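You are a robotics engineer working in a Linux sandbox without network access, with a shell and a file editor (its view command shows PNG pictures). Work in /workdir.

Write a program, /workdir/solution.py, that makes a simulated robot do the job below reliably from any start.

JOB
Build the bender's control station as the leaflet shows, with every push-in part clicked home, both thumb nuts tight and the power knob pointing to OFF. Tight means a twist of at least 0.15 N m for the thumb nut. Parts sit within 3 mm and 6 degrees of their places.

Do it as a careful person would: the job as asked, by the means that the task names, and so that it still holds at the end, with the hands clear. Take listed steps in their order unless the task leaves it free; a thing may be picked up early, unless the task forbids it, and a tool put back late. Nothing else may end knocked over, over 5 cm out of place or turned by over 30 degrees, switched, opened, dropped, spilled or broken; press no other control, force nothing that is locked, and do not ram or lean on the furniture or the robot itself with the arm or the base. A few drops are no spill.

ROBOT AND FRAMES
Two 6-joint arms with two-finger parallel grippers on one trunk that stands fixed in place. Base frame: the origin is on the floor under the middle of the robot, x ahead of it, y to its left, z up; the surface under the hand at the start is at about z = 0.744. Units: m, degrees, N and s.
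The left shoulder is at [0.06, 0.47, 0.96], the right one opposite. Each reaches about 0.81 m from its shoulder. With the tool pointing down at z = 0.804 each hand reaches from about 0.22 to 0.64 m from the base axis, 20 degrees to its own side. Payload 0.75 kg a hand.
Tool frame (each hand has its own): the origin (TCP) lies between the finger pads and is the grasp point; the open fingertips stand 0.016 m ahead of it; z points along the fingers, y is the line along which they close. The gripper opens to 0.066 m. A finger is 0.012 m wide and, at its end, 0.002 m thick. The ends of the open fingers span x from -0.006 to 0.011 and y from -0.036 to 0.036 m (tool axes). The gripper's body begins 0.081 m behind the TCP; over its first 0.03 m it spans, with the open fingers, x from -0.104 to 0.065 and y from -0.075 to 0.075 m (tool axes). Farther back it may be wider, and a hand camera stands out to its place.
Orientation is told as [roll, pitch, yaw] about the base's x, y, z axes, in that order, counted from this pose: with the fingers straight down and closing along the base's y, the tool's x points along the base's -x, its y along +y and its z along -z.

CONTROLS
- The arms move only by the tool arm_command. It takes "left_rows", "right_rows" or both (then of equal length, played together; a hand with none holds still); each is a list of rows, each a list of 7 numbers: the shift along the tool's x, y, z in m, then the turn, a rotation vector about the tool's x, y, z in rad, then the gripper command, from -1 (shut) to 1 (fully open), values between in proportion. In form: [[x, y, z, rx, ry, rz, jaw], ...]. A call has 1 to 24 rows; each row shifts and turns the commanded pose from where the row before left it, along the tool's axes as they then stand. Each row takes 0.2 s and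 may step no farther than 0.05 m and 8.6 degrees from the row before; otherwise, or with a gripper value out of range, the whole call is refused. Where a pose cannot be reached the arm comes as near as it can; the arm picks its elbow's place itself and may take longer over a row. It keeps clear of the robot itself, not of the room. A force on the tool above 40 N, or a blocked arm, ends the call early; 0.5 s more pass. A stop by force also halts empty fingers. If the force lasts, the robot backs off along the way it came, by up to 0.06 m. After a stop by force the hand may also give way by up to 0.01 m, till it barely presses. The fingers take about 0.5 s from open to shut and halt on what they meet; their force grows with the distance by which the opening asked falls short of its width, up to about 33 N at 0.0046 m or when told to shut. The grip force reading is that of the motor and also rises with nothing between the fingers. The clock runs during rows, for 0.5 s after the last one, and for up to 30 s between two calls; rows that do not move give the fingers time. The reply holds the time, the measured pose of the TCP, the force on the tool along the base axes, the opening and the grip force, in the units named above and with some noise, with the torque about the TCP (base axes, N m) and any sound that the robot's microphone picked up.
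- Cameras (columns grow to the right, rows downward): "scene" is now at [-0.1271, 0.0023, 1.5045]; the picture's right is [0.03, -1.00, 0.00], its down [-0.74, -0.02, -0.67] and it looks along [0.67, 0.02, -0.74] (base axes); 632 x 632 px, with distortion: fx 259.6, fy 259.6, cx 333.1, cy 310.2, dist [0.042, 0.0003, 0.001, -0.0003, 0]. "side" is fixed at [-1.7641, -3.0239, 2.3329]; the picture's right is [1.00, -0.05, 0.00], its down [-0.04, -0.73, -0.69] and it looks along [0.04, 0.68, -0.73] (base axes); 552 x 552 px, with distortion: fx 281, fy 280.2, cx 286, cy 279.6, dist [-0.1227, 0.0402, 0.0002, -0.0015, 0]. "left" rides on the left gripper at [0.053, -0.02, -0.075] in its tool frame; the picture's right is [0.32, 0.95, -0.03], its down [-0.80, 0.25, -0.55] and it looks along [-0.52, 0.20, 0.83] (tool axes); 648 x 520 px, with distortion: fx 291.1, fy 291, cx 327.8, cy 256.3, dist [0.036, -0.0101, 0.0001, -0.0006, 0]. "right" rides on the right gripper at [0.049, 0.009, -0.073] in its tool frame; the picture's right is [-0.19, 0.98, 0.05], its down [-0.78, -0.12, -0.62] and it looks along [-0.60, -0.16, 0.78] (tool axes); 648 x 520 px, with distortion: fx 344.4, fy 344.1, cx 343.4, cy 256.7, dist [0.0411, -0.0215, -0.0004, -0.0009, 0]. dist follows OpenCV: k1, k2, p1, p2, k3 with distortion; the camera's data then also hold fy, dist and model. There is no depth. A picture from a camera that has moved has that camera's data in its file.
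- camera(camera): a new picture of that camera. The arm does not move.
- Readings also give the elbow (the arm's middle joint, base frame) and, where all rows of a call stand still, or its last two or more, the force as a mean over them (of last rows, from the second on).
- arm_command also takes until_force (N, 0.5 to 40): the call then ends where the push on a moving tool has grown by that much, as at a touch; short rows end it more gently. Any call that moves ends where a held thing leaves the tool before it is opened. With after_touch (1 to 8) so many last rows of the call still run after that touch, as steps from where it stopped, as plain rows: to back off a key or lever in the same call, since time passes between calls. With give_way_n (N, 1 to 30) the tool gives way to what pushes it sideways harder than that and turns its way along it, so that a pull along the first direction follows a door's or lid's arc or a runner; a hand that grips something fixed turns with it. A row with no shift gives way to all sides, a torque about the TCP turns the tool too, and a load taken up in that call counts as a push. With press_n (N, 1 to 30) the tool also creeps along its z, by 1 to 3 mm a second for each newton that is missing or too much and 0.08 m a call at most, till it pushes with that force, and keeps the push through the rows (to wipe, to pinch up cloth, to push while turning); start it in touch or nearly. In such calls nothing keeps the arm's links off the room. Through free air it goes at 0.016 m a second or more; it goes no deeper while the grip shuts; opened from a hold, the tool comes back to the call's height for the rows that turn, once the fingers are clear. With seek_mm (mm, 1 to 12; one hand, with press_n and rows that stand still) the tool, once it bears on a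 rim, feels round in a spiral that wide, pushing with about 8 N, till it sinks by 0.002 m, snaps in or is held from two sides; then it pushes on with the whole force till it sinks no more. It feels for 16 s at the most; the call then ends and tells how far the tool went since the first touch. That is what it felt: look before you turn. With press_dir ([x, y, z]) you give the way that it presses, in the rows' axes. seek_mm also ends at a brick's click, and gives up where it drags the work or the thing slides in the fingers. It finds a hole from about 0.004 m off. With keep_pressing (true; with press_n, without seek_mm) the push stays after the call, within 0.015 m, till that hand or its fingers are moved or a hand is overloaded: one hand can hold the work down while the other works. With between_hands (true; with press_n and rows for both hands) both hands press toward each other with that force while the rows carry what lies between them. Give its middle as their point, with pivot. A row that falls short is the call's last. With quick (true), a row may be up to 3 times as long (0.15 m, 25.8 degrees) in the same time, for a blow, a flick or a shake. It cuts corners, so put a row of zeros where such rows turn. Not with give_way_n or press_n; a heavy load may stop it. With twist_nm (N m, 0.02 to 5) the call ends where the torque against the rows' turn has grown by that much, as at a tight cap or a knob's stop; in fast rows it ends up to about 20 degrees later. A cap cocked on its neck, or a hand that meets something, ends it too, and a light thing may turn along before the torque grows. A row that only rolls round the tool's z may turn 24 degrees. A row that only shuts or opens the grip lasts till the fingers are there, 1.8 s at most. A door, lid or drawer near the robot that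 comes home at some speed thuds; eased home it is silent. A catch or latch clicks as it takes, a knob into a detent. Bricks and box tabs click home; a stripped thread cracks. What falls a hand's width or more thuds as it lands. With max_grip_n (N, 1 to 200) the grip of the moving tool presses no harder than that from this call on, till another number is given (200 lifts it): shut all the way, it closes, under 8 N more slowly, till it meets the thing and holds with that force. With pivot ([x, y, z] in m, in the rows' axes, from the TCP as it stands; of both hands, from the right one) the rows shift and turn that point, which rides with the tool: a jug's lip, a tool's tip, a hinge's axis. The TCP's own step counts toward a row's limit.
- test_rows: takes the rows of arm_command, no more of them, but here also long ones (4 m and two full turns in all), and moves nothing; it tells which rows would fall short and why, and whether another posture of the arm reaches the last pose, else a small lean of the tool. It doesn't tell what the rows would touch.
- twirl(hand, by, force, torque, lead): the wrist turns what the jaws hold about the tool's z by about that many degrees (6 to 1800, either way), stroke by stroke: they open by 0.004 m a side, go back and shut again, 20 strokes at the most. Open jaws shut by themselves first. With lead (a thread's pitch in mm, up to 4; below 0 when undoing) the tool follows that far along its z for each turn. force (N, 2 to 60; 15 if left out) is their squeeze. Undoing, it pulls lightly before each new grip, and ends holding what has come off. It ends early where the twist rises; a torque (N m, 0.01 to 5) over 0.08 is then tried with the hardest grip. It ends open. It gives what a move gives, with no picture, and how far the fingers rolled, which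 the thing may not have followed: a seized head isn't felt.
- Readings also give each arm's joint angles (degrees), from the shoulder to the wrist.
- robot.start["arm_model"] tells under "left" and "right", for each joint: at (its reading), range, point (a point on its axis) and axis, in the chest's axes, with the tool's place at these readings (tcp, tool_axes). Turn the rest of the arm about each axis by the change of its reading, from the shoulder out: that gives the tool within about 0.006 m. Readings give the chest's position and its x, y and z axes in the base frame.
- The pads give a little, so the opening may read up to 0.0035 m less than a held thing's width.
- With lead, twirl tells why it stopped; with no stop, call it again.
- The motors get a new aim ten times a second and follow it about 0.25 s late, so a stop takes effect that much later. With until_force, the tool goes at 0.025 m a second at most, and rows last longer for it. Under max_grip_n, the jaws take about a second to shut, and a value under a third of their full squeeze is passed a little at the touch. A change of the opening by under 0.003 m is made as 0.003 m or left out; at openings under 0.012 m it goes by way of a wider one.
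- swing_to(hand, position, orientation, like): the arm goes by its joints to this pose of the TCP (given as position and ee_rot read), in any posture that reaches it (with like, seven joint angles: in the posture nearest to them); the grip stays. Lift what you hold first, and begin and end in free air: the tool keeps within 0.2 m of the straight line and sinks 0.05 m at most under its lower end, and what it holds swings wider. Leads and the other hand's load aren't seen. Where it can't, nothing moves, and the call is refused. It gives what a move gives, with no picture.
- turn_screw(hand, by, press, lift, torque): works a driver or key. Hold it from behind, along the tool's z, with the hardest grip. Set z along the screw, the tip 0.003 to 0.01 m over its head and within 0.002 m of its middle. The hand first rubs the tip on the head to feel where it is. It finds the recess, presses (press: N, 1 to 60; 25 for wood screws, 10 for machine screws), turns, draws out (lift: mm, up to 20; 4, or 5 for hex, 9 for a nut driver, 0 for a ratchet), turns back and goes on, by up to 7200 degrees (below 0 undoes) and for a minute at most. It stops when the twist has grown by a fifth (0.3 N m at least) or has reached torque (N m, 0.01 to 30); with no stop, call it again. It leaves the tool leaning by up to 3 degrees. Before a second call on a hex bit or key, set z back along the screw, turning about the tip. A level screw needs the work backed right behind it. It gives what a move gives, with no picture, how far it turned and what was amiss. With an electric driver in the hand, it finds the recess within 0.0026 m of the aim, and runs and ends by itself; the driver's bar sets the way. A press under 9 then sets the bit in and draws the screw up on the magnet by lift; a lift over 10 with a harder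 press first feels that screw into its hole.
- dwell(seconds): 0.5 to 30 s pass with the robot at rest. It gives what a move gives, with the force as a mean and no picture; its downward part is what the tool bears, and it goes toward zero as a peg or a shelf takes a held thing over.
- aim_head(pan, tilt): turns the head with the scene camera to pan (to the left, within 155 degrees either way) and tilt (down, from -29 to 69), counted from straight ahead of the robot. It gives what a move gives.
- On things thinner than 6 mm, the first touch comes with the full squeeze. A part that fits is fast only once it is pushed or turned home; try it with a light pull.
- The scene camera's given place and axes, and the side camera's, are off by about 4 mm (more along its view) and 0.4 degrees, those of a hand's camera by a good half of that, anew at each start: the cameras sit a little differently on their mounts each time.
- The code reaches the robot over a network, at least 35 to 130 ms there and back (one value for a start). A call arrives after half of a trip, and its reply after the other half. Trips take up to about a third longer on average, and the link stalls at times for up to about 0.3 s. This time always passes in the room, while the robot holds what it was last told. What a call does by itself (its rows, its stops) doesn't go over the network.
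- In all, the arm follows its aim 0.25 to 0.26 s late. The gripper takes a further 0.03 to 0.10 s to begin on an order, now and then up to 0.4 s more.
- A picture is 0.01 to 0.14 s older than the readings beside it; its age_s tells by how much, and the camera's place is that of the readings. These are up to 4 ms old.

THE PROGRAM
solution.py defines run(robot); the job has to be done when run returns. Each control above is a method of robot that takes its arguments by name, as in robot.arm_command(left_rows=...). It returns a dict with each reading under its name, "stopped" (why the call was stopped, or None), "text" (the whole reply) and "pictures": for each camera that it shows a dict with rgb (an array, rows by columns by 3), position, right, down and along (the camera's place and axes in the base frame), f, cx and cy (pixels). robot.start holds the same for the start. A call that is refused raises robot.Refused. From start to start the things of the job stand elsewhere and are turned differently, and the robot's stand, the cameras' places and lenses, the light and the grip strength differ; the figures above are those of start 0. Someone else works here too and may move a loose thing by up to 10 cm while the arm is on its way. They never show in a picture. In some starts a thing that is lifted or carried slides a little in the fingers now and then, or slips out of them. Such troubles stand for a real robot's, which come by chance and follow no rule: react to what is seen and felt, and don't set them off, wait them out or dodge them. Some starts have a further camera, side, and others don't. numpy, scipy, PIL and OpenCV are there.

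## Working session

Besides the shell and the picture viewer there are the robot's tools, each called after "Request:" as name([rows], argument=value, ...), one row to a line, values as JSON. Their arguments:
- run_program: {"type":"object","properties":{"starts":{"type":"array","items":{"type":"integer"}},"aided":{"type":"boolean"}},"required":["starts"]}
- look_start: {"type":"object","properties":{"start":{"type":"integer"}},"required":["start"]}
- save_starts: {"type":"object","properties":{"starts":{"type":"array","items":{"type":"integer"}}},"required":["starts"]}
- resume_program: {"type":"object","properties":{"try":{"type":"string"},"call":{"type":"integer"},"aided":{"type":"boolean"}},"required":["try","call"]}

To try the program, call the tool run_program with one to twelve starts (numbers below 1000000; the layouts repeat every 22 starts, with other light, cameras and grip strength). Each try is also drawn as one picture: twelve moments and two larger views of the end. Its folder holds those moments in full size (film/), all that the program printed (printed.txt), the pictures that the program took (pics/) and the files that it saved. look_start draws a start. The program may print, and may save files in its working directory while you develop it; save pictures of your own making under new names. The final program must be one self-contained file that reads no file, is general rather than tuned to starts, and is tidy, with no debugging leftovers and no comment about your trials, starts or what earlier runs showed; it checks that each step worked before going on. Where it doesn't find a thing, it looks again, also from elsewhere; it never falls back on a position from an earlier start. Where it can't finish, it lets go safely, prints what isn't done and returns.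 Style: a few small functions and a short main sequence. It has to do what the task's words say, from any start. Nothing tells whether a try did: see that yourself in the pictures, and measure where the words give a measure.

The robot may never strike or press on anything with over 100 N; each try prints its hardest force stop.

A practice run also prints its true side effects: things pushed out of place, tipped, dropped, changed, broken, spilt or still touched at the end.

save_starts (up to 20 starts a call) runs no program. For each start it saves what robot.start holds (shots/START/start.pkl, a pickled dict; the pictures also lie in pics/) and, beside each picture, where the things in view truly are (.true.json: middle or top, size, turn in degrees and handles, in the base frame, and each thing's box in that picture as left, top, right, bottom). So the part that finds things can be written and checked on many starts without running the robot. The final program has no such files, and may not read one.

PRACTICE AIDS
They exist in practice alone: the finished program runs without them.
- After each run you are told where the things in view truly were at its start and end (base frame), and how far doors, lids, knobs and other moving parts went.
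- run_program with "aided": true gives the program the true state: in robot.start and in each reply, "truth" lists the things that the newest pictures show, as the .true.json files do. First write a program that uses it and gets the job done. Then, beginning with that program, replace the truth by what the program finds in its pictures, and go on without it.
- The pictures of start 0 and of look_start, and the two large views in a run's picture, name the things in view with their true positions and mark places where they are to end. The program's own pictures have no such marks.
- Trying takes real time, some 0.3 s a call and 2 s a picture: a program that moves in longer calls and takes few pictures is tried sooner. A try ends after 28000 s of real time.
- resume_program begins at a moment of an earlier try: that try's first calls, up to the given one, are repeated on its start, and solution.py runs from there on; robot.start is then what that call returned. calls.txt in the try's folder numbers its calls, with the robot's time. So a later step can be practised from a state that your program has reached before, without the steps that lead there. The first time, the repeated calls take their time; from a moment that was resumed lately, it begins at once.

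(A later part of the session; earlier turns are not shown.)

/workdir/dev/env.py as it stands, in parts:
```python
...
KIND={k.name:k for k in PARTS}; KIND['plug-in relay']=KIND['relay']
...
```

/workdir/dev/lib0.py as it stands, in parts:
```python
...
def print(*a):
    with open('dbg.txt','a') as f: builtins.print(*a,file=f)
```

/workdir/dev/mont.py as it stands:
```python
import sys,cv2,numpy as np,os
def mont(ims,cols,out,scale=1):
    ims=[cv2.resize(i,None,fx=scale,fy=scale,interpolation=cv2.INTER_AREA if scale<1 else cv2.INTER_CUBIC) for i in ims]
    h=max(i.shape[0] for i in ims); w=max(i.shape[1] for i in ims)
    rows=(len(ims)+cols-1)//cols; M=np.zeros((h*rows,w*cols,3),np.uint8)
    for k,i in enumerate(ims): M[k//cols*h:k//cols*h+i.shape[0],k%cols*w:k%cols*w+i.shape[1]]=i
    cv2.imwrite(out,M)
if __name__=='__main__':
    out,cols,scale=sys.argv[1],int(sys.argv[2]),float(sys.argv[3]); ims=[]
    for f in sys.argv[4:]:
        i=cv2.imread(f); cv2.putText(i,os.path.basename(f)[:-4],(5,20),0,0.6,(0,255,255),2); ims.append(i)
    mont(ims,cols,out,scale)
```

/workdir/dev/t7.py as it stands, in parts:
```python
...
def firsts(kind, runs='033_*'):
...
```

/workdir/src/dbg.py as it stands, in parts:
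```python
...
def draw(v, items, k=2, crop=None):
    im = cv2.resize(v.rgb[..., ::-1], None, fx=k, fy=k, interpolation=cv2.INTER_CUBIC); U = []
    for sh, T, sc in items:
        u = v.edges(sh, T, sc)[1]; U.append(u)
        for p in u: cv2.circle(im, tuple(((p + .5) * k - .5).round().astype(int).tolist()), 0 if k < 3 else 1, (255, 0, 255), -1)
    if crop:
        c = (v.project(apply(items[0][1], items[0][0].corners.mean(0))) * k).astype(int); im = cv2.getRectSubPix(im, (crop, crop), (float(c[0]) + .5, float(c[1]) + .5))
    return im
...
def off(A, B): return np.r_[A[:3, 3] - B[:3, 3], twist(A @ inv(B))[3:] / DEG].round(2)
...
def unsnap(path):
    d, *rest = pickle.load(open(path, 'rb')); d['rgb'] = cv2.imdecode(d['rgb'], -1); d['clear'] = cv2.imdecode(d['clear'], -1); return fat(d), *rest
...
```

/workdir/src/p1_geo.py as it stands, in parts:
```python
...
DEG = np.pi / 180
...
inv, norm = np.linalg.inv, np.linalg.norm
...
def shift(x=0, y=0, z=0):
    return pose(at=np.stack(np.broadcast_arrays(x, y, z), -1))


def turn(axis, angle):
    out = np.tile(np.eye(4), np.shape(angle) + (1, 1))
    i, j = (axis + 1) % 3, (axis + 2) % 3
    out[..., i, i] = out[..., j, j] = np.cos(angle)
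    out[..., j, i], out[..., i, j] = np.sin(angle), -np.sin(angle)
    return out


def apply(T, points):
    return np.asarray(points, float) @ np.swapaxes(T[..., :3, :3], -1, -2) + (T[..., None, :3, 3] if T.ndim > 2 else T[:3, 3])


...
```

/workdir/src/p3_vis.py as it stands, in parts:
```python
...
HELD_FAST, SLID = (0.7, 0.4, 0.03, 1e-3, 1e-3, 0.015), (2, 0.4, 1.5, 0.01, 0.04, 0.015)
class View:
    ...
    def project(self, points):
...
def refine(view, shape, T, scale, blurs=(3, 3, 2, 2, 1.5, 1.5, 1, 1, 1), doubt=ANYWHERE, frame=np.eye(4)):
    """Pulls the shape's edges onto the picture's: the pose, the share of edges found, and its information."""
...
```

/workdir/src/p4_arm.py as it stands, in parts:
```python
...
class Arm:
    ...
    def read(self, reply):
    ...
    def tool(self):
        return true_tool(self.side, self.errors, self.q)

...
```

```bash
cd /workdir/runs; grep -h "press\| land\|LIFT\|heard\| top " 033_start69/dbg.txt | cut -c1-130 | head -190
```

```text
[207] LIFT lamp lens [ 408. -137.  754.] right lean 0 [45. 42. 86. -5. 56. 44.]
[231] LIFT green contact block [ 352. -120.  761.] right lean 0 [ 52.  37.  93.  -5.  53. -20.]
[287] LIFT relay [ 574. -176.  764.] right lean 15 [ 28.  54.  59.   8.  61. -52.]
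[306]   land 0 [-0.41  0.3 ] 4.6 -> [0.23 1.05] sunk 1.8 -9.5 2.2 [0.5 0.1 4.7]
[307]   press 4 [-0.08  0.89  4.05] [ 1.42  0.37 12.6 ]
[308]   press 8 [-0.13  0.6   3.5 ] [ 2.63  3.53 17.51]
[309]   press 12 [-0.14  0.5   1.05] [ 3.77  6.41 18.23]
[310]    >> heard: snap
[310]   press 16 [ 0.13  0.23 -0.22] [ 4.76  7.64 24.43]
[314] LIFT relay [ 527. -284.  764.] right lean 0 [23. 43. 78. -5. 62.  1.]
[338]   land 3 [-0.35 -0.24] 3.6 -> [0.62 0.62] sunk 0.8 -6.5 1.4 [ 0.9 -0.2  6.8]
[339]   press 4 [0.38 0.23 6.79] [ 1.42  0.17 10.53]
[340]   press 8 [0.27 0.21 5.22] [ 1.43  0.74 15.03]
[341]   press 12 [0.37 0.16 2.27] [ 1.91  0.69 17.43]
[342]    >> heard: snap
[342]   press 16 [ 0.6  -0.09  0.93] [ 4.59  5.04 27.3 ]
[346] LIFT fuse carrier [ 623. -272.  758.] right lean 8 [  22.   57.   52.   -8.   67. -154.]
[370]   land 2 [-0.14  0.3 ] 3.7 -> [-0.17  0.34] sunk 2.7 -3.5 1.1 [1.5 0.1 1. ]
[371]   press 4 [-1.05 -0.48  3.43] [2.31 2.16 6.04]
[372]   press 8 [-0.62 -0.74  2.04] [ 1.57  0.03 11.62]
[373]   press 12 [-0.57 -0.94  1.  ] [ 1.58 -0.47 16.77]
[374]    >> heard: snap
[374]   press 16 [-0.91 -0.93 -2.25] [ 4.31  3.9  16.97]
[378] LIFT fuse carrier [ 614. -222.  758.] right lean 15 [ 21.  59.  51.   9.  65. 120.]
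[400]   land 2 [-0.2  0.3] 5.1 -> [0.11 0.86] sunk 2.5 -6.5 1.1 [-1.4 -2.5  6.1]
[401]   press 4 [-0.37 -0.33  3.58] [ 4.91  5.15 12.17]
[402]   press 8 [-0.06 -0.44  2.86] [-0.3  -0.66 16.14]
[403]    >> heard: snap
[403]   press 12 [-0.31 -0.72 -0.3 ] [ 2.94  3.25 15.83]
[407] LIFT fuse carrier [ 676. -250.  758.] right lean 23 [  24.   61.   48.  -15.   54. -154.]
[432]   land 4 [-0.28  0.17] 4.4 -> [0.66 1.04] sunk 2.3 -6.5 1.4 [-0.2  1.3  5.4]
[433]   press 4 [-0.05  0.42  4.94] [3.28 0.24 9.81]
[434]   press 8 [0.11 0.43 4.28] [ 2.19  0.26 12.91]
[435]   press 12 [0.05 0.09 3.44] [ 3.64  1.26 17.25]
[436]   press 16 [-0.02  0.1   1.59] [ 4.23  3.98 17.85]
[437]    >> heard: snap
[437]   press 20 [ 0.18 -0.25 -0.91] [ 6.8   5.   21.42]
[441] LIFT green contact block [ 393. -205.  761.] right lean 0 [  40.   31.  103.   -5.   48. -130.]
[465]   land 4 [-0.09 -0.05] 3.0 -> [-0.22 -0.94] sunk 1.8 -6.5 2.1 [-2.6 -5.   7.1]
[466]   press 4 [-1.08 -0.53  1.68] [3.73 5.74 3.07]
[467]    >> heard: snap
[467]   press 8 [-0.77 -0.54 -1.56] [ 2.63  4.5  16.76]
[471] LIFT green contact block [ 314. -219.  761.] right lean 0 [ 47.  24. 119.  -5.  41. -46.]
[494]   land 5 [0.34 0.48] 4.2 -> [0.98 0.9 ] sunk 4.8 -6.5 1.7 [-1.9  0.9  2.4]
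[495]   press 4 [ 0.21 -0.62  2.45] [-0.22 -3.41  7.1 ]
[496]   press 8 [ 0.5  -0.02  2.41] [ 0.02 -0.44 13.44]
[497]    >> heard: snap
[497]   press 12 [ 0.75 -0.28  1.53] [ 1.98 -0.32 20.17]
[501] LIFT red contact block [ 410. -314.  761.] right lean 0 [ 26.  26. 113.  -5.  44. -76.]
[523]   land 5 [0.44 1.4 ] 4.3 -> [0.37 0.84] sunk 3.3 -3.5 1.3 [ 0.3 -0.6  0.5]
[524]   press 4 [-0.55 -0.    1.91] [ 1.31 -0.36  1.94]
[525]   press 8 [-0.23  0.3   1.85] [ 0.96 -2.64 14.01]
[526]    >> heard: snap
[526]   press 12 [ 0.2  -0.25  0.76] [ 1.82 -1.37 18.29]
[530] LIFT cover [615. 308. 779.] left lean 0 [ 20.  50.  56.  -1.  77. -61.]
[549] LIFT cover [685. 364. 778.] left lean 8 [ 10.  59.  39.   4.  80. 139.]
[573]   land 3 [0.11 0.13] 4.5 -> [ 0.02 -0.31] sunk 4.5 -3.5 -0.4 [-1.9  2.3 -0.8]
[592] LIFT thumb nut [493. 292. 750.] left lean 0 [23. 40. 89. -1. 54. 55.]
[612]   land 1 [0.05 0.38] 5.7 -> [-0.01 -0.26] sunk 0.9 -3.5 0.6 [-0.3  1.6  5.1]
[688] LIFT thumb nut [411. 227. 750.] left lean 15 [ 40.  41.  89. -11.  66. 151.]
[713] LIFT thumb nut [471.   5. 750.] right lean 15 [51. 62. 46. -6. 60.  5.]
[739] LIFT thumb nut [ 478. -124.  750.] right lean 0 [ 41.  52.  64.  -5.  66. -64.]
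[765]   land 5 [0.56 0.5 ] 4.4 -> [ 0.41 -0.04] sunk 0.9 -3.5 1.1 [-0.9 -3.3  5.4]
[843] LIFT pilot bulb [ 529. -358.  752.] right lean 0 [15. 41. 85. -5. 57. 12.]
[866]   land 3 [-0.37 -0.29] 4.6 -> [0.38 1.75] sunk 3.5 -6.5 1.2 [1.8 3.8 2.4]
[867]   press 4 [0.11 1.49 3.66] [-2.12 -2.88  7.45]
[868]    >> heard: snap
[868]   press 8 [-0.    1.49  2.56] [-1.88 -1.87 17.04]
[871] LIFT lamp lens [ 477. -201.  754.] right lean 0 [34. 44. 80. -5. 58. 27.]
[891]   land 2 [-0.45 -0.  ] 2.9 -> [-0.66  0.03] sunk 1.2 -6.5 0.9 [-3.2 -6.3  5.1]
[892]   press 4 [ 0.1  -0.23  0.18] [0.83 1.11 7.8 ]
[893]   press 8 [ 0.76  0.65 -0.18] [-1.05 -2.41 17.63]
[894]    >> heard: snap
[894]   press 12 [ 0.56  0.27 -0.98] [-2.86 -4.02 20.64]
[897] LIFT power knob [ 649. -179.  757.] right lean 22 [  30.   60.   49.  -14.   53. -158.]
[923]   land 5 [-1.55 -3.38] 0.7 -> [-0.83 -2.96] sunk -0.9 -3.5 3 [-4.8 -9.4 13.9]
[924]   press 4 [-0.27 -1.69 12.77] [-3.16  1.82 20.47]
[925]   press 8 [ 1.8  -0.89 12.42] [-3.11  1.84 26.47]
[926]   press 12 [ 3.61 -1.3   1.11] [ 1.58  8.8  17.98]
[927]    >> heard: snap
[927]   press 16 [ 3.46 -1.02  0.18] [-4.8   2.27 35.39]
[930] LIFT green button cap [414. 332. 753.] left lean 0 [ 22.  27. 112.  -1.  44.  24.]
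[953]   land 4 [0.18 0.07] 3.7 -> [ 0.27 -0.19] sunk 3.0 -3.5 1.4 [0.3 0.4 1.5]
[954]   press 4 [ 0.25 -0.02  6.34] [-3.86  6.27  0.2 ]
[955]   press 8 [0.49 0.18 2.18] [-4.38  6.23  4.78]
[956]   press 12 [0.3  0.03 1.92] [-4.11  6.29 14.67]
[957]    >> heard: snap
[957]   press 16 [-0.09  0.25  1.38] [-5.37  9.5  17.9 ]
[960] LIFT black button cap [476. 251. 753.] left lean 0 [28. 40. 87. -1. 56. 31.]
[977]   land 0 [ 0.35 -0.31] 5.3 -> [ 0.21 -0.77] sunk 2.8 -3.5 2.1 [ 0.5 -0.9  1.9]
[978]   press 4 [ 0.69 -0.82  7.42] [-4.73  8.41 -0.23]
[979]   press 8 [ 0.91 -0.09  1.4 ] [-4.44  7.23  0.96]
[980]   press 12 [ 0.95 -0.24  0.93] [-4.98  7.27 12.16]
[981]   press 16 [ 0.86 -0.17  0.71] [-5.6   9.16 17.23]
[982]   press 20 [ 0.96 -0.08  0.71] [-4.22  6.77 19.71]
[983]    >> heard: snap
[983]   press 24 [ 0.73  0.86 -0.52] [-4.55  8.43 22.88]
[986] LIFT stop button cap [ 610. -368.  758.] right lean 0 [12. 56. 55. -5. 72.  8.]
[1014]   land 5 [-2.5  -2.66] 1.3 -> [-0.4  -0.19] sunk 3.0 -6.5 1.9 [-0.3  1.5  5.9]
[1015]   press 4 [ 0.02 -0.08  3.84] [-0.25  1.99  1.96]
[1016]   press 8 [ 0.21 -0.03  0.43] [-0.72  0.88  8.48]
[1017]    >> heard: snap
[1017]   press 12 [ 0.08  0.36 -0.49] [-1.19 -0.09 20.67]
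```

```bash
cd /workdir/runs; for d in 033_*; do echo == $d; grep -h " land\|LIFT" $d/dbg.txt | awk '/LIFT/{l=$0; sub(/.*LIFT /,"",l); sub(/\[[^]]*\]/,"",l)} /land/{print substr(l,1,70) " | " $0}' | sed 's/  */ /g' | cut -c1-170; done | grep -v "^== 033_start69" | head -80
```

```text
== 033_start67
relay right lean 15 [32. 53. 60. 2. 56. 5.] | [300] land 2 [-0.11 -0.2 ] 7.0 -> [0.9 0.85] sunk 3.6 -6.5 1.1 [3.5 5.7 5.6]
relay right lean 0 [ 30. 57. 51. 4. 76. -151.] | [356] land 0 [-0.06 -0.33] 5.3 -> [0.95 0.41] sunk 2.0 -9.5 0.5 [-3.3 -6. 6.3]
fuse carrier right lean 0 [ 43. 22. 122. 4. 40. 44.] | [388] land 3 [-0.57 0.09] 4.3 -> [0.09 0.63] sunk 2.6 -6.5 1.3 [-4. -5.1 5.6]
fuse carrier right lean 15 [39. 64. 38. 3. 66. 1.] | [418] land 5 [-1.22 -0.07] 9.6 -> [3.55 2.27] sunk -8.3 -3.5 3 [ -8.8 -11.2 24.8]
fuse carrier right lean 15 [39. 64. 38. 3. 66. 1.] | [428] land 5 [1.9 0.82] 0.2 -> [1.96 0.81] sunk -0.2 -3.5 3 [ 1.3 -0.5 11.5]
fuse carrier right lean 15 [39. 64. 38. 3. 66. 1.] | [437] land 4 [ 0.1 -0.02] 3.3 -> [-0.29 -0.09] sunk 0.4 -3.5 0.7 [-1.4 -1.7 6.6]
fuse carrier right lean 15 [39. 64. 38. 3. 66. 1.] | [442] land 0 [-0.45 -0.03] 3.6 -> [-0.4 -0.06] sunk -3.6 -3.5 1.4 [-2.4 -2. 8.8]
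fuse carrier right lean 15 [39. 64. 38. 3. 66. 1.] | [452] land 4 [ 0.17 -0.12] 3.9 -> [-0.23 0.19] sunk 0.3 -6.5 2.0 [-0.2 2.6 10.6]
fuse carrier right lean 15 [39. 64. 38. 3. 66. 1.] | [459] land 1 [ 0.03 -0.41] 5.9 -> [-0.86 -0.8 ] sunk 4.9 -6.5 0.7 [-0.5 0. 2.4]
fuse carrier right lean 0 [ 18. 52. 62. 4. 69. -41.] | [546] land 2 [0.09 0.55] 5.0 -> [0.12 1.18] sunk 1.4 -6.5 1.3 [-3. -3.7 7.2]
green contact block right lean 23 [ 24. 63. 43. 8. 55. -11.] | [581] land 5 [-0.46 0.56] 5.1 -> [0.19 1.53] sunk 2.6 -6.5 1.3 [-0.6 -0.5 1.7]
green contact block right lean 23 [ 38. 61. 49. -8. 54. -151 | [610] land 2 [-0.22 -0.51] 3.9 -> [1.42 1.81] sunk 4.2 -3.5 0.8 [ 0.3 -0.7 1. ]
red contact block right lean 0 [ 36. 28. 110. 4. 45. 36.] | [642] land 5 [0.17 0.24] 4.7 -> [0.44 1.16] sunk 2.7 -3.5 1.5 [ 0.9 -0.4 0.7]
cover left lean 0 [ 4. 27. 100. 3. 53. -51.] | [677] land 5 [ 0.34 -0.2 ] 5.1 -> [ 1.24 -0.02] sunk 5.2 -3.5 0.3 [-1.4 1.5 -2.4]
thumb nut left lean 0 [ 22. 23. 125. 3. 31. 52.] | [718] land 3 [0.35 0.46] 3.7 -> [0.16 0.05] sunk 2.8 -3.5 0.8 [-0.3 1.4 3. ]
thumb nut right lean 0 [ 37. 33. 104. 4. 47. -38.] | [914] land 5 [ 0.65 -0.5 ] 3.3 -> [ 0.36 -0.14] sunk 1.8 -6.5 0.8 [-1.7 -1.3 5.5]
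== 033_start68
relay right lean 7 [ 19. 30. 102. 6. 54. 21.] | [293] land 5 [-0.88 0.07] 3.2 -> [0.25 0.89] sunk 3.3 -9.5 1.0 [-4.3 -8.4 3.8]
relay right lean 0 [ 2. 25. 113. 1. 43. -4.] | [325] land 3 [-0.16 -0.33] 2.9 -> [0.87 0.4 ] sunk 2.9 -9.5 1.3 [-1.7 -3. 3.4]
fuse carrier right lean 0 [ 12. 41. 84. 1. 56. -79.] | [363] land 5 [ 0.35 -0.7 ] 2.6 -> [ 0.36 -0.87] sunk 1.6 -3.5 0.8 [-2.1 -3.9 4.5]
fuse carrier right lean 0 [ 12. 29. 106. 1. 45. -79.] | [392] land 1 [ 0.23 -0.15] 4.1 -> [-0.01 0.51] sunk 1.0 -6.5 0.9 [-0.5 -0.7 5.1]
fuse carrier right lean 0 [ 38. 27. 110. 1. 43. 32.] | [426] land 5 [ 1.8 -0.81] 3.3 -> [ 1.3 -0.87] sunk 1.6 -6.5 2.4 [-2.1 -3.1 6.3]
green contact block right lean 0 [ 30. 23. 118. 1. 40. -46.] | [460] land 5 [1.41 0.27] 6.5 -> [0.47 0.54] sunk 3.5 -3.5 0.9 [ 0.3 -0.4 1.1]
green contact block right lean 7 [ 14. 60. 46. 6. 68. 140.] | [493] land 3 [-0.39 -0.15] 5.6 -> [-0.16 -0.08] sunk 3.2 -3.5 1.4 [-1.4 -4.5 4.2]
red contact block right lean 0 [ 26. 35. 95. 1. 51. -54.] | [526] land 3 [ 0.44 -0. ] 4.1 -> [-0.6 -0.37] sunk 0.7 -6.5 1.4 [1.6 1.5 7.2]
cover left lean 38 [ 27. 58. 47. 6. 38. -24.] | [557] land 1 [ 0.49 -0.25] 4.5 -> [-0.66 -0.09] sunk 5.1 -6.5 -0.6 [ 1.7 0.9 -0.6]
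thumb nut left lean 0 [35. 39. 91. -7. 49. 31.] | [600] land 1 [ 0.38 -0.39] 4.8 -> [ 0.11 -0.47] sunk 1.4 -6.5 1.8 [-0.7 0. 11.1]
relay right lean 15 [ 28. 54. 59. 8. 61. -52.] | [306] land 0 [-0.41 0.3 ] 4.6 -> [0.23 1.05] sunk 1.8 -9.5 2.2 [0.5 0.1 4.7]
relay right lean 0 [23. 43. 78. -5. 62. 1.] | [338] land 3 [-0.35 -0.24] 3.6 -> [0.62 0.62] sunk 0.8 -6.5 1.4 [ 0.9 -0.2 6.8]
fuse carrier right lean 8 [ 22. 57. 52. -8. 67. -154.] | [370] land 2 [-0.14 0.3 ] 3.7 -> [-0.17 0.34] sunk 2.7 -3.5 1.1 [1.5 0.1 1. ]
fuse carrier right lean 15 [ 21. 59. 51. 9. 65. 120.] | [400] land 2 [-0.2 0.3] 5.1 -> [0.11 0.86] sunk 2.5 -6.5 1.1 [-1.4 -2.5 6.1]
fuse carrier right lean 23 [ 24. 61. 48. -15. 54. -154.] | [432] land 4 [-0.28 0.17] 4.4 -> [0.66 1.04] sunk 2.3 -6.5 1.4 [-0.2 1.3 5.4]
green contact block right lean 0 [ 40. 31. 103. -5. 48. -130. | [465] land 4 [-0.09 -0.05] 3.0 -> [-0.22 -0.94] sunk 1.8 -6.5 2.1 [-2.6 -5. 7.1]
green contact block right lean 0 [ 47. 24. 119. -5. 41. -46.] | [494] land 5 [0.34 0.48] 4.2 -> [0.98 0.9 ] sunk 4.8 -6.5 1.7 [-1.9 0.9 2.4]
red contact block right lean 0 [ 26. 26. 113. -5. 44. -76.] | [523] land 5 [0.44 1.4 ] 4.3 -> [0.37 0.84] sunk 3.3 -3.5 1.3 [ 0.3 -0.6 0.5]
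cover left lean 8 [ 10. 59. 39. 4. 80. 139.] | [573] land 3 [0.11 0.13] 4.5 -> [ 0.02 -0.31] sunk 4.5 -3.5 -0.4 [-1.9 2.3 -0.8]
thumb nut left lean 0 [23. 40. 89. -1. 54. 55.] | [612] land 1 [0.05 0.38] 5.7 -> [-0.01 -0.26] sunk 0.9 -3.5 0.6 [-0.3 1.6 5.1]
thumb nut right lean 0 [ 41. 52. 64. -5. 66. -64.] | [765] land 5 [0.56 0.5 ] 4.4 -> [ 0.41 -0.04] sunk 0.9 -3.5 1.1 [-0.9 -3.3 5.4]
pilot bulb right lean 0 [15. 41. 85. -5. 57. 12.] | [866] land 3 [-0.37 -0.29] 4.6 -> [0.38 1.75] sunk 3.5 -6.5 1.2 [1.8 3.8 2.4]
lamp lens right lean 0 [34. 44. 80. -5. 58. 27.] | [891] land 2 [-0.45 -0. ] 2.9 -> [-0.66 0.03] sunk 1.2 -6.5 0.9 [-3.2 -6.3 5.1]
power knob right lean 22 [ 30. 60. 49. -14. 53. -158.] | [923] land 5 [-1.55 -3.38] 0.7 -> [-0.83 -2.96] sunk -0.9 -3.5 3 [-4.8 -9.4 13.9]
green button cap left lean 0 [ 22. 27. 112. -1. 44. 24.] | [953] land 4 [0.18 0.07] 3.7 -> [ 0.27 -0.19] sunk 3.0 -3.5 1.4 [0.3 0.4 1.5]
black button cap left lean 0 [28. 40. 87. -1. 56. 31.] | [977] land 0 [ 0.35 -0.31] 5.3 -> [ 0.21 -0.77] sunk 2.8 -3.5 2.1 [ 0.5 -0.9 1.9]
stop button cap right lean 0 [12. 56. 55. -5. 72. 8.] | [1014] land 5 [-2.5 -2.66] 1.3 -> [-0.4 -0.19] sunk 3.0 -6.5 1.9 [-0.3 1.5 5.9]
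== 033_start70
relay left lean 30 [ 30. 64. 42. -13. 46. -150.] | [289] land 5 [-0.67 0.19] 2.6 -> [ 1.21 -1.09] sunk 2.1 -6.5 0.7 [-2.6 4.3 6.3]
relay left lean 0 [ 42. 53. 58. 2. 68. 104.] | [353] land 5 [ 0.69 -0.64] 2.2 -> [ 0.77 -1.03] sunk 1.9 -3.5 1.2 [-1.5 -0.1 6.1]
relay left lean 0 [ 42. 53. 58. 2. 68. 104.] | [363] land 5 [-0.63 0.15] 5.0 -> [ 0.23 -1.07] sunk -2.5 -3.5 1.5 [-3.2 2.4 10.1]
relay left lean 0 [ 42. 53. 58. 2. 68. 104.] | [373] land 5 [-0.3 -0.68] 6.0 -> [-0.4 -0.5] sunk 0.0 -3.5 1.0 [-0.4 0.8 5.4]
relay left lean 0 [ 42. 53. 58. 2. 68. 104.] | [379] land 0 [-0.01 -0.25] 2.8 -> [-0.69 0.63] sunk 0.2 -6.5 1.4 [-2.8 3.4 8.1]
relay left lean 0 [ 42. 53. 58. 2. 68. 104.] | [386] land 2 [ 0.26 -0.44] 5.3 -> [-0.23 0.4 ] sunk 0.3 -3.5 2.2 [-0.1 0.2 12.3]
relay left lean 0 [ 42. 53. 58. 2. 68. 104.] | [392] land 1 [-0.1 0.03] 4.1 -> [-0.35 0.2 ] sunk 0.3 -3.5 1.2 [-2.4 2.7 5.3]
relay left lean 0 [ 42. 53. 58. 2. 68. 104.] | [401] land 4 [ 0.11 -0.29] 5.7 -> [ 0.07 -0.09] sunk 0.1 -3.5 0.7 [-1.6 3.3 5.4]
relay left lean 0 [ 42. 53. 58. 2. 68. 104.] | [408] land 2 [-0.5 0.12] 4.2 -> [-0.56 0.42] sunk 0.6 -3.5 0.7 [-3.9 5.8 5.9]
relay left lean 0 [ 42. 53. 58. 2. 68. 104.] | [418] land 5 [0.47 0.73] 2.4 -> [0.27 0.11] sunk 0.0 -3.5 1.3 [-2.7 3.2 7. ]
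relay left lean 0 [ 42. 53. 58. 2. 68. 104.] | [427] land 4 [-0.03 0.51] 3.5 -> [-0.4 0.27] sunk 0.4 -3.5 1.6 [-3.9 5.2 5.4]
relay left lean 0 [ 42. 53. 58. 2. 68. 104.] | [433] land 0 [-0.52 0.1 ] 3.7 -> [ 0.14 -0.51] sunk 0.5 -6.5 1.8 [ 1.9 -3.2 9. ]
relay left lean 0 [ 42. 53. 58. 2. 68. 104.] | [439] land 0 [-0.03 0.42] 3.6 -> [0.37 0.21] sunk 0.6 -6.5 0.6 [-0.3 0.8 5.3]
relay left lean 0 [ 44. 56. 51. 2. 72. -134.] | [529] land 2 [-0.04 -0.27] 5.3 -> [-0.14 -0.81] sunk -0.3 -3.5 1.6 [ 1.8 -0.5 5.3]
fuse carrier left lean 0 [ -8. 26. 112. 2. 41. 138.] | [561] land 3 [0.14 0.52] 2.4 -> [ 0.29 -1. ] sunk 2.5 -6.5 1.7 [ 3.7 -5.6 8.4]
fuse carrier left lean 0 [ 25. 22. 120. 2. 37. 89.] | [590] land 2 [0.07 0.53] 2.7 -> [ 0.36 -0.75] sunk 2.0 -9.5 0.9 [ 2.7 -1.4 8.6]
fuse carrier right lean 23 [ 38. 63. 43. 15. 58. 128.] | [624] land 5 [ 0.06 -0.68] 4.2 -> [0.96 1.04] sunk 1.3 -9.5 2.7 [ 0.4 -0.6 5.3]
green contact block right lean 0 [ 44. 54. 57. -3. 68. -61.] | [659] land 4 [ 0.06 -0.01] 5.8 -> [0.43 0.85] sunk 3.8 -3.5 2.0 [1.5 2.7 2.2]
green contact block right lean 0 [ 40. 29. 107. -3. 43. 41.] | [690] land 5 [-0.69 -0.24] 4.0 -> [-1.19 -0.91] sunk 1.6 -6.5 1.9 [-1.7 -5.6 7.6]
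green contact block right lean 0 [ 40. 29. 107. -3. 43. 41.] | [697] land 1 [-0.05 -0.33] 4.3 -> [0.59 1.7 ] sunk 5.3 -6.5 3 [0.6 2.1 2.7]
red contact block right lean 0 [ 48. 22. 120. -3. 37. 48.] | [722] land 0 [-0.01 0.23] 5.3 -> [0.35 2.07] sunk 1.8 -3.5 1.6 [1.1 0.2 5.5]
red contact block right lean 0 [ 48. 22. 120. -3. 37. 48.] | [731] land 3 [-0.18 -0.17] 4.8 -> [0.91 0.25] sunk 4.0 -6.5 1.6 [1.2 1.4 2. ]
cover left lean 0 [ 14. 41. 72. 2. 65. -39.] | [761] land 4 [ 0.33 -0.44] 2.2 -> [-0.1 -0.65] sunk 2.8 -3.5 -1.6 [-2.2 3.6 -2. ]
thumb nut left lean 0 [ 30. 19. 129. 2. 30. 30.] | [801] land 1 [-0.07 0.25] 5.8 -> [-0.02 -0.79] sunk 1.4 -6.5 2.5 [-0.9 1.5 9. ]
thumb nut right lean 0 [30. 51. 66. -4. 62. 30.] | [954] land 3 [0.11 0.38] 3.7 -> [-0.15 1.19] sunk 2.2 -9.5 1.5 [ 0.8 1. 13.6]
== 033_start71
relay right lean 15 [31. 39. 91. 7. 65. 21.] | [290] land 2 [-0.33 0.49] 5.1 -> [0.32 1.14] sunk 0.7 -6.5 0.6 [-1.1 -0.6 4.3]
relay right lean 15 [ 32. 58. 52. -13. 62. -130.] | [325] land 5 [0.34 0.12] 3.2 -> [-0.2 0.44] sunk 2.9 -9.5 1.8 [-1.9 -1.9 6.3]
fuse carrier right lean 0 [ 29. 36. 97. -0. 48. -97.] | [356] land 5 [0.86 0.89] 6.1 -> [0.61 1.53] sunk 1.4 -6.5 1.0 [ 0.6 -0.8 5.7]
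fuse carrier right lean 0 [ 44. 28. 113. -1. 40. 44.] | [385] land 5 [ 0.66 -0.93] 3.1 -> [0.43 0.57] sunk 0.4 -3.5 0.6 [-0.9 -0.3 4.2]
fuse carrier left lean 15 [ 15. 31. 109. 20. 46. -122.] | [412] land 1 [-0.05 0.05] 3.5 -> [-0.76 0.72] sunk 0.7 -3.5 1.2 [-5.9 8.8 4.8]
fuse carrier left lean 15 [ 15. 31. 109. 20. 46. -122.] | [423] land 5 [-1.35 0.52] 5.0 -> [ 0.21 -0.94] sunk 0.5 -6.5 1.3 [-5.9 9.7 7.5]
green contact block right lean 0 [ 26. 49. 69. -0. 62. -44.] | [458] land 4 [-0.37 -0.44] 3.8 -> [0.12 1.09] sunk 4.9 -6.5 2.2 [1.7 2.6 1.5]
green contact block right lean 0 [ 9. 49. 70. -0. 62. -51.] | [514] land 1 [-0.49 -0.21] 3.8 -> [-0.09 -0.75] sunk 3.0 -6.5 0.3 [ 0. -2. 5.]
```

```bash
cd /workdir/dev; cat t7.py; echo ------; cat t8.py; grep -n "held\|LIFT fuse" ../runs/033_start67/dbg.txt | sed -n 8,30p | cut -c1-170
```

```text
exec(open('/workdir/dev/env.py').read())
def firsts(kind, runs='033_*'):
    out=[]
    for d in sorted(glob.glob('/workdir/runs/'+runs)):
        prev=None
        for f in sorted(glob.glob(d+'/e*.pkl'), key=lambda f:(f.split('/')[-1][:5], 'check' in f)):
            x=pickle.load(open(f,'rb'))
            if x[1]==kind and 'held' in f and prev and 'check' in prev[0] and prev[1]==kind: out.append((prev[0],f))
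            prev=(f,x[1])
    return out
if __name__=='__main__':
    rows=[]
    for kind in sys.argv[1:]:
        F=firsts(kind); F=F[::max(len(F)//4,1)][:4]; ims=[]
        for c,f in F:
            v,_,guess,T,sc=unsnap(f); ims.append(draw(v,[(KIND[kind].shape,guess,sc)],2.4,380))
        rows.append(np.hstack(ims+[ims[0]*0]*(4-len(ims))))
    cv2.imwrite('/workdir/v/a.png',np.vstack(rows))
------
src=open('/workdir/dev/t7.py').read().split("if __name__")[0]; exec(src)
M={
'cap':(['green button cap','black button cap'],lambda p:Shape([rod(p[0],0,p[1]),np.r_[rod(p[2],p[1],p[3]),ring(p[4],p[5])]],[ring(p[4],p[5])],step=1.5),[17.2,11.5,22.9,20.2,20.5,22.5]),
'stop':(['stop button cap'],lambda p:Shape([rod(17.2,0,11.5),rod(24,11.5,p[0]),np.r_[rod(p[1],p[0],p[2]),ring(p[3],p[4])]],step=1.5),[17,34.9,26.6,22.5,32]),
'lens':(['lamp lens'],lambda p:Shape([np.r_[rod(p[0],0,p[1]),ring(p[2],p[3])]],[ring(p[2],p[3])],step=1.5),[26,18.8,20.4,24]),
'bulb':(['pilot bulb'],lambda p:Shape([rod(p[0],0,p[1]),np.r_[rod(p[2],p[1],p[3]),ring(p[4],p[5])]],[ring(p[4],p[5])],step=1.5),[9.8,9,12.5,17.5,8.2,21]),
'nut':(['thumb nut'],lambda p:Shape([rod(14,0,p[0]),rod(p[1],p[0],p[2])],[ring(p[3],p[2],n=16)],step=1.5),[4.8,23.9,16.5,6.2]),
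'knob':(['power knob'],lambda p:Shape([box(8,14,0,p[0]),rod(p[1],p[0],p[2]),np.array([(x,y,z) for x,y in ((p[3],p[4]),(-p[3],p[4]),(-p[3],p[5]),(0,p[6]),(p[3],p[5])) for z in (p[2],p[7])])],[rect(p[8],p[9],p[7],0,p[10])],step=1.5),[11.5,27.9,16.5,5.9,-16,9,18.8,30,2.9,14.8,10.1]),
'relay':(['relay'],lambda p:Shape([box(p[0],p[0],0,8),box(p[1],p[2],8,p[3]),box(p[4],p[5],p[3],p[6])],step=1.5),[18,27,22,11.6,26.7,21.7,42.8]),
'fuse':(['fuse carrier'],lambda p:Shape([box(p[0],23,0,p[3]),box(p[1],p[2],p[3],p[4])],step=1.5),[8,12.7,27.6,8,31.7]),
'block':(['green contact block','red contact block'],lambda p:Shape([box(p[0],p[1],0,p[4]),box(p[2],p[3],p[4],p[5]),box(p[6],p[7],p[5],p[8])],step=1.5),[12,18,15.6,27.5,8,32.4,5.7,7.6,38]),
}
for name in sys.argv[1:]:
    kinds,make,p=M[name]; p=np.array(p,float); D=[]
    for k in kinds:
        for c,f in firsts(k): D.append((unsnap(c),unsnap(f)))
    def ev(p,show=False):
        sh=make(p); S=[]
        for (vc,_,_,Tc,sc),(vh,_,guess,_,_) in D:
            T,s1,_=refine(vc,sh,Tc,sc,(1.5,1,1),ON_TABLE)
            T,s2,_=refine(vh,sh,guess,sc,(3,2,1.5,1.5),HELD_FAST,vh.tool); S.append((s1,s2))
            if show:
                a=refine(vh,sh,guess,sc,(3,2,1.5,1,1),HELD_FAST,vh.tool); b=refine(vh,sh,guess,sc,(5,4,3,3,2,2,1.5,1,1),SLID,vh.tool)
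                S[-1]=np.r_[s1,a[1],b[1],off(inv(vh.tool)@a[0],inv(vh.tool)@guess)[:2],off(inv(vh.tool)@b[0],inv(vh.tool)@guess)]
        if show: print('mean',np.mean(S,0),'\n  sd',np.std(S,0))
        return np.mean(S)
    best=ev(p); ev(p,True)
    for step in .4,.4,.2,.2,.1:
        for i in range(len(p)):
            for s in -1,1:
                q=p.copy(); q[i]+=s*step; e=ev(q)
                if e>best+5e-4: best,p=e,q; break
    print(name,len(D),p.round(1)); ev(p,True)
93:[291]  held relay 0.66 0.76  [-0.43  0.08  0.26] [-1.27 -0.01  0.64  0.28 -2.32  0.13] 28.0
94:[295]  held relay 0.33 0.68 SLID [-0.08 -0.01  0.46] [-0.46 -0.03  5.12  0.03 -1.63 -0.07] 28.0
108:[320]  held relay 0.54 0.70 SLID [-0.62 -0.01 -0.17] [-1.72 -0.09 -0.13  0.33 -3.12 -0.38] 28.0
109:[325]  held relay 0.48 0.74 SLID [ 0.76  0.21 -0.14] [-0.25 -0.06  3.43  0.17 -0.61  0.48] 28.0
117:[345]  held relay 0.67 0.80  [-0.32  0.42 -0.39] [-1.14  0.24  1.51  0.18 -1.27 -0.15] 22.6
118:[352]  held relay 0.67 0.75  [-0.08  0.01  0.14] [-0.77 -0.16  1.49  0.3  -1.06  0.02] 22.6
129:[366] LIFT fuse carrier [ 300. -221.  757.] right lean 0 [ 43.  22. 122.   4.  40.  44.]
133:[377]  held fuse carrier 0.53 0.80 SLID [-0.48 -0.07 -0.05] [-0.77  0.02 -0.06 -0.02 -2.7  -0.04] 29.0
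134:[382]  held fuse carrier 0.66 0.73  [-0.07  0.15  0.03] [ 0.09  0.22 -1.22  0.07 -1.61  0.05] 29.0
143:[396] LIFT fuse carrier [540. -46. 757.] right lean 15 [39. 64. 38.  3. 66.  1.]
147:[407]  held fuse carrier 0.45 0.64 SLID [-0.91  0.31  0.41] [-1.73  0.34  0.59 -1.1   1.49 -0.25] 12.9
148:[411]  held fuse carrier 0.62 0.65  [-0.01  0.    0.02] [-1.58  0.07  0.81 -0.17 -4.61 -0.41] 12.9
189:[490] LIFT fuse carrier [ 706. -201.  757.] right lean 38 [  24.   64.   49.  -15.   37. -151.]
193:[495] LIFT fuse carrier [ 713. -208.  757.] right lean 38 [  23.   65.   45.  -16.   39. -150.]
197:[506]  held fuse carrier 0.64 0.80 SLID [0.46 0.04 0.33] [ 1.73  0.06 -1.9  -0.03  0.33  0.23] 29.0
198:[513]  held fuse carrier 0.80 0.80  [ 0.02 -0.05  0.11] [ 0.11  0.01 -0.2  -0.07 -0.04  0.09] 29.0
202:[522] LIFT fuse carrier [ 570. -279.  758.] right lean 0 [ 18.  52.  62.   4.  69. -41.]
206:[537]  held fuse carrier 0.51 0.72 SLID [0.2  0.16 0.05] [-0.39  0.17 -1.12  0.19 -4.23 -0.1 ] 29.0
207:[541]  held fuse carrier 0.67 0.66  [ 0.21  0.13 -0.14] [ 0.12  0.1   0.23  0.08  0.13 -0.02] 29.0
221:[569]  held green contact block 0.58 0.68  [-0.87 -0.07 -0.24] [-1.78 -0.15 -0.07  0.43 -2.06  0.03] 29.0
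222:[573]  held green contact block 0.58 0.64  [-0.12 -0.02 -0.3 ] [-0.81 -0.07 -0.17  0.37 -1.88  0.05] 29.0
235:[600]  held green contact block 0.57 0.81 SLID [ 1.16 -0.15  0.36] [-0.21 -0.13  2.55 -0.04 -0.65 -0.79] 16.1
236:[606]  held green contact block 0.74 0.74  [-0.14 -0.02 -0.33] [ 0.2   0.03 -0.02 -0.1   0.46 -0.29] 16.1
```

```bash
cd /workdir/dev; cat > t11.py <<'E'
src=open('/workdir/dev/t7.py').read().split("if __name")[0]; exec(src)
import time
for k in KIND:
    if k=='plug-in relay': continue
    for c,f in firsts(k):
        v,_,guess,_,sc=unsnap(f); sh=KIND[k].shape
        t=time.time()
        a=refine(v,sh,guess,sc,(3,2,1.5,1,1),HELD_FAST,v.tool)
        pads=v.tool@shift(4,0,10)
        b=max((refine(v,sh,shift(z=-d)@pads@turn(Y,p*DEG)@inv(pads)@guess,sc,(5,4,3,3,2,2,1.5,1,1),(2,.4,1.5,.01,.06,.015),v.tool) for d in (-4,0,4,8) for p in (-12,0,12)),key=lambda x:x[1])
        print(f.split('/')[-2][-2:],f.split('/')[-1][1:5],k[:10],'%.2f %.2f'%(a[1],b[1]),'SLID'*int(b[1]>a[1]+.15),off(inv(v.tool)@b[0],inv(v.tool)@guess)[[0,2,4]],'%.1fs'%(time.time()-t))
E
python3 t11.py | column -c 200
```

```text
bash: column: command not found
```

```bash
cd /workdir/dev; python3 t11.py | paste - - | sed 's/  */ /g'
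```

```text
67 0291 relay 0.61 0.73 [ 1.13 -1.65 2.61] 0.1s	67 0320 relay 0.47 0.80 SLID [-1.46 -2.06 -2.42] 0.1s
67 0345 relay 0.76 0.81 [0.32 0.2 1.47] 0.1s	68 0279 relay 0.74 0.79 [-0.15 0.27 0.5 ] 0.1s
68 0313 relay 0.51 0.82 SLID [ 0.1 4.35 -0.05] 0.1s	69 0298 relay 0.78 0.88 [-0.59 0.92 -0.23] 0.1s
69 0327 relay 0.79 0.84 [ 0.3 0.42 -0.18] 0.1s	70 0275 relay 0.92 0.92 [ 0.09 -0.03 0.25] 0.1s
70 0311 relay 0.80 0.83 [0.98 0.11 0.55] 0.1s	70 0341 relay 0.83 0.86 [0.45 0.53 0.14] 0.1s
70 0469 relay 0.71 0.74 [-0.31 0.27 -0.43] 0.1s	70 0520 relay 0.75 0.75 [ 0.04 0.02 -0.55] 0.1s
71 0280 relay 0.74 0.79 [ 0.03 0.28 -0.39] 0.1s	71 0312 relay 0.71 0.90 SLID [ -9.69 -1.08 -14.59] 0.1s
73 0245 relay 0.73 0.76 [-0.1 -0.54 -0.73] 0.1s	73 0273 relay 0.77 0.82 [-0.27 0.16 -0.16] 0.1s
67 0234 fuse carri 0.67 0.73 [-0.21 -0.21 -0.73] 0.1s	67 0377 fuse carri 0.72 0.77 [-0.27 -1.55 -2.43] 0.1s
67 0407 fuse carri 0.40 0.65 SLID [ -5.27 -1.01 -13.72] 0.1s	67 0506 fuse carri 0.56 0.80 SLID [ 2.3 -2.71 0.23] 0.1s
67 0537 fuse carri 0.64 0.71 [ 0.27 -1.47 -2.07] 0.1s	68 0194 fuse carri 0.61 0.73 [-0.78 0.37 -0.93] 0.1s
68 0350 fuse carri 0.75 0.79 [ 0.12 -0.03 -0.57] 0.1s	68 0384 fuse carri 0.67 0.76 [-0.17 -0.54 -1.27] 0.1s
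68 0413 fuse carri 0.58 0.77 SLID [-1.14 -0.25 -1.72] 0.1s	69 0359 fuse carri 0.67 0.73 [-0.4 4.46 3.72] 0.1s
69 0390 fuse carri 0.80 0.87 [ -6.56 1.24 -10.88] 0.1s	69 0418 fuse carri 0.74 0.90 SLID [ -2.09 -6.38 -11.55] 0.1s
70 0550 fuse carri 0.71 0.83 [-0.27 -0. -0.94] 0.1s	70 0580 fuse carri 0.63 0.78 [-0.53 0.62 -0.76] 0.1s
70 0611 fuse carri 0.91 0.93 [ -6.5 -2.29 -12.69] 0.1s	71 0197 fuse carri 0.74 0.86 [-1.06 0.06 -0.9 ] 0.1s
71 0344 fuse carri 0.66 0.78 [-0.33 -0.31 -1.12] 0.1s	71 0374 fuse carri 0.63 0.74 [-0.83 -0.41 -1.22] 0.1s
71 0405 fuse carri 0.64 0.71 [-1.27 1.54 2.84] 0.1s	73 0305 fuse carri 0.68 0.75 [ 0.1 -1.67 -1.34] 0.1s
73 0337 fuse carri 0.63 0.66 [ 0.01 -1.46 -1.23] 0.1s	73 0371 fuse carri 0.67 0.74 [-0.77 -0.78 -1.13] 0.1s
67 0569 green cont 0.60 0.75 SLID [-0.84 -1.68 -1.76] 0.1s	67 0600 green cont 0.74 0.83 [-2.33 0.46 -5.59] 0.1s
68 0447 green cont 0.78 0.80 [-0.24 0.61 0.08] 0.1s	68 0483 green cont 0.56 0.63 [ 1.49 -0.55 -0.2 ] 0.1s
69 0242 green cont 0.76 0.78 [ 0.51 0.58 -0.08] 0.1s	69 0454 green cont 0.60 0.64 [0.09 0.94 0.15] 0.1s
69 0482 green cont 0.65 0.68 [ 0.43 0.57 -0.23] 0.1s	70 0187 green cont 0.69 0.74 [-0.46 0.88 0.09] 0.1s
70 0647 green cont 0.72 0.72 [-0.11 -0.12 0.03] 0.1s	70 0678 green cont 0.76 0.79 [-0.45 0.01 -0.59] 0.1s
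71 0447 green cont 0.72 0.75 [-0.93 0.44 -0.29] 0.1s	71 0479 green cont 0.65 0.81 SLID [ 2.14 -0.46 2.31] 0.1s
71 0504 green cont 0.76 0.76 [-0.27 0.34 0.02] 0.1s	73 0405 green cont 0.63 0.65 [-0.54 -1.02 -1.42] 0.1s
73 0441 green cont 0.58 0.62 [ -4.75 -1.02 -10.19] 0.1s	67 0209 red contac 0.80 0.82 [-0.44 0.31 -0.24] 0.1s
67 0630 red contac 0.79 0.80 [-0.92 -0.19 -0.34] 0.1s	68 0514 red contac 0.75 0.78 [-0.08 0.9 0.36] 0.1s
69 0512 red contac 0.78 0.81 [-0.23 0.74 0.54] 0.1s	70 0214 red contac 0.62 0.68 [-0.81 0.37 -1.08] 0.1s
70 0715 red contac 0.70 0.79 [-0.96 0.65 -0.78] 0.1s	71 0534 red contac 0.59 0.73 [-1.92 1.16 -1.14] 0.1s
73 0479 red contac 0.69 0.70 [-1.39 -0.21 -0.48] 0.1s	67 0707 thumb nut 0.62 0.64 [ 0.4 -1.08 0.95] 0.1s
67 0845 thumb nut 0.72 0.74 [-1.02 0.93 -0.88] 0.1s	67 0873 thumb nut 0.61 0.62 [ 0.61 1.13 -0. ] 0.1s
67 0900 thumb nut 0.67 0.68 [0.6 0.2 0.29] 0.1s	68 0219 thumb nut 0.55 0.56 [ 0.44 -0.76 0.24] 0.1s
68 0590 thumb nut 0.59 0.59 [ 0.34 -0.28 0.15] 0.1s	69 0604 thumb nut 0.62 0.62 [-0.53 0.25 0.3 ] 0.1s
69 0699 thumb nut 0.67 0.68 [-0.59 0.4 -0.04] 0.1s	69 0725 thumb nut 0.62 0.67 [-0.24 1.39 0.17] 0.1s
69 0753 thumb nut 0.61 0.61 [ 0.44 -0.08 0.21] 0.1s	70 0791 thumb nut 0.64 0.65 [0.36 0.09 0.41] 0.1s
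70 0885 thumb nut 0.75 0.75 [0.12 0.11 0.13] 0.1s	70 0914 thumb nut 0.70 0.71 [-0.4 0.28 0.34] 0.1s
70 0940 thumb nut 0.67 0.67 [-0.6 0.32 -0.49] 0.1s	71 0225 thumb nut 0.68 0.68 [ 0.22 -0.15 0.3 ] 0.1s
71 0652 thumb nut 0.67 0.67 [ 0.26 -0.25 0.09] 0.1s	73 0188 thumb nut 0.72 0.74 [-0.03 0.49 0.41] 0.1s
73 0558 thumb nut 0.72 0.72 [0.44 0.15 0.34] 0.1s	69 0855 pilot bulb 0.56 0.74 SLID [ 2.01 -3.28 -1.84] 0.1s
69 0218 lamp lens 0.80 0.83 [0.13 0.5 0.68] 0.1s	69 0882 lamp lens 0.78 0.86 [0.71 0.74 0.6 ] 0.1s
69 0912 power knob 0.69 0.82 [0.54 1.96 0.37] 0.1s	69 0943 green butt 0.68 0.72 [ 0.31 -0.22 1.1 ] 0.1s
69 0971 black butt 0.67 0.76 [0.67 0.28 1.81] 0.1s	67 0184 stop butto 0.85 0.88 [-1.6 0.62 -1.06] 0.1s
69 1001 stop butto 0.85 0.88 [0.78 0.3 0.2 ] 0.1s	
```

```bash
cd /workdir/dev; cat > t12.py <<'E'
exec(open('/workdir/dev/env.py').read())
rows=[[],[],[]]
for s,n in [(71,312),(69,418),(69,390),(67,407)]:
    v,k,guess,_,sc=unsnap(f'/workdir/runs/033_start{s}/e{n:04d}_held.pkl'); sh=KIND[k].shape
    a=refine(v,sh,guess,sc,(3,2,1.5,1,1),HELD_FAST,v.tool)
    pads=v.tool@shift(4,0,10)
    b=max((refine(v,sh,shift(z=-d)@pads@turn(Y,p*DEG)@inv(pads)@guess,sc,(5,4,3,3,2,2,1.5,1,1),(2,.4,1.5,.01,.06,.015),v.tool) for d in (-4,0,4,8) for p in (-12,0,12)),key=lambda x:x[1])
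    c=v.project(apply(guess,sh.corners.mean(0)))*2.4
    for r,it in zip(rows,([],[(sh,a[0],sc)],[(sh,b[0],sc)])): r.append(cv2.getRectSubPix(draw(v,it,2.4),(380,340),(float(c[0]),float(c[1]))))
cv2.imwrite('/workdir/v/a.png',np.vstack([np.hstack(r) for r in rows]))
E
python3 t12.py
```

```text
(no output)
```

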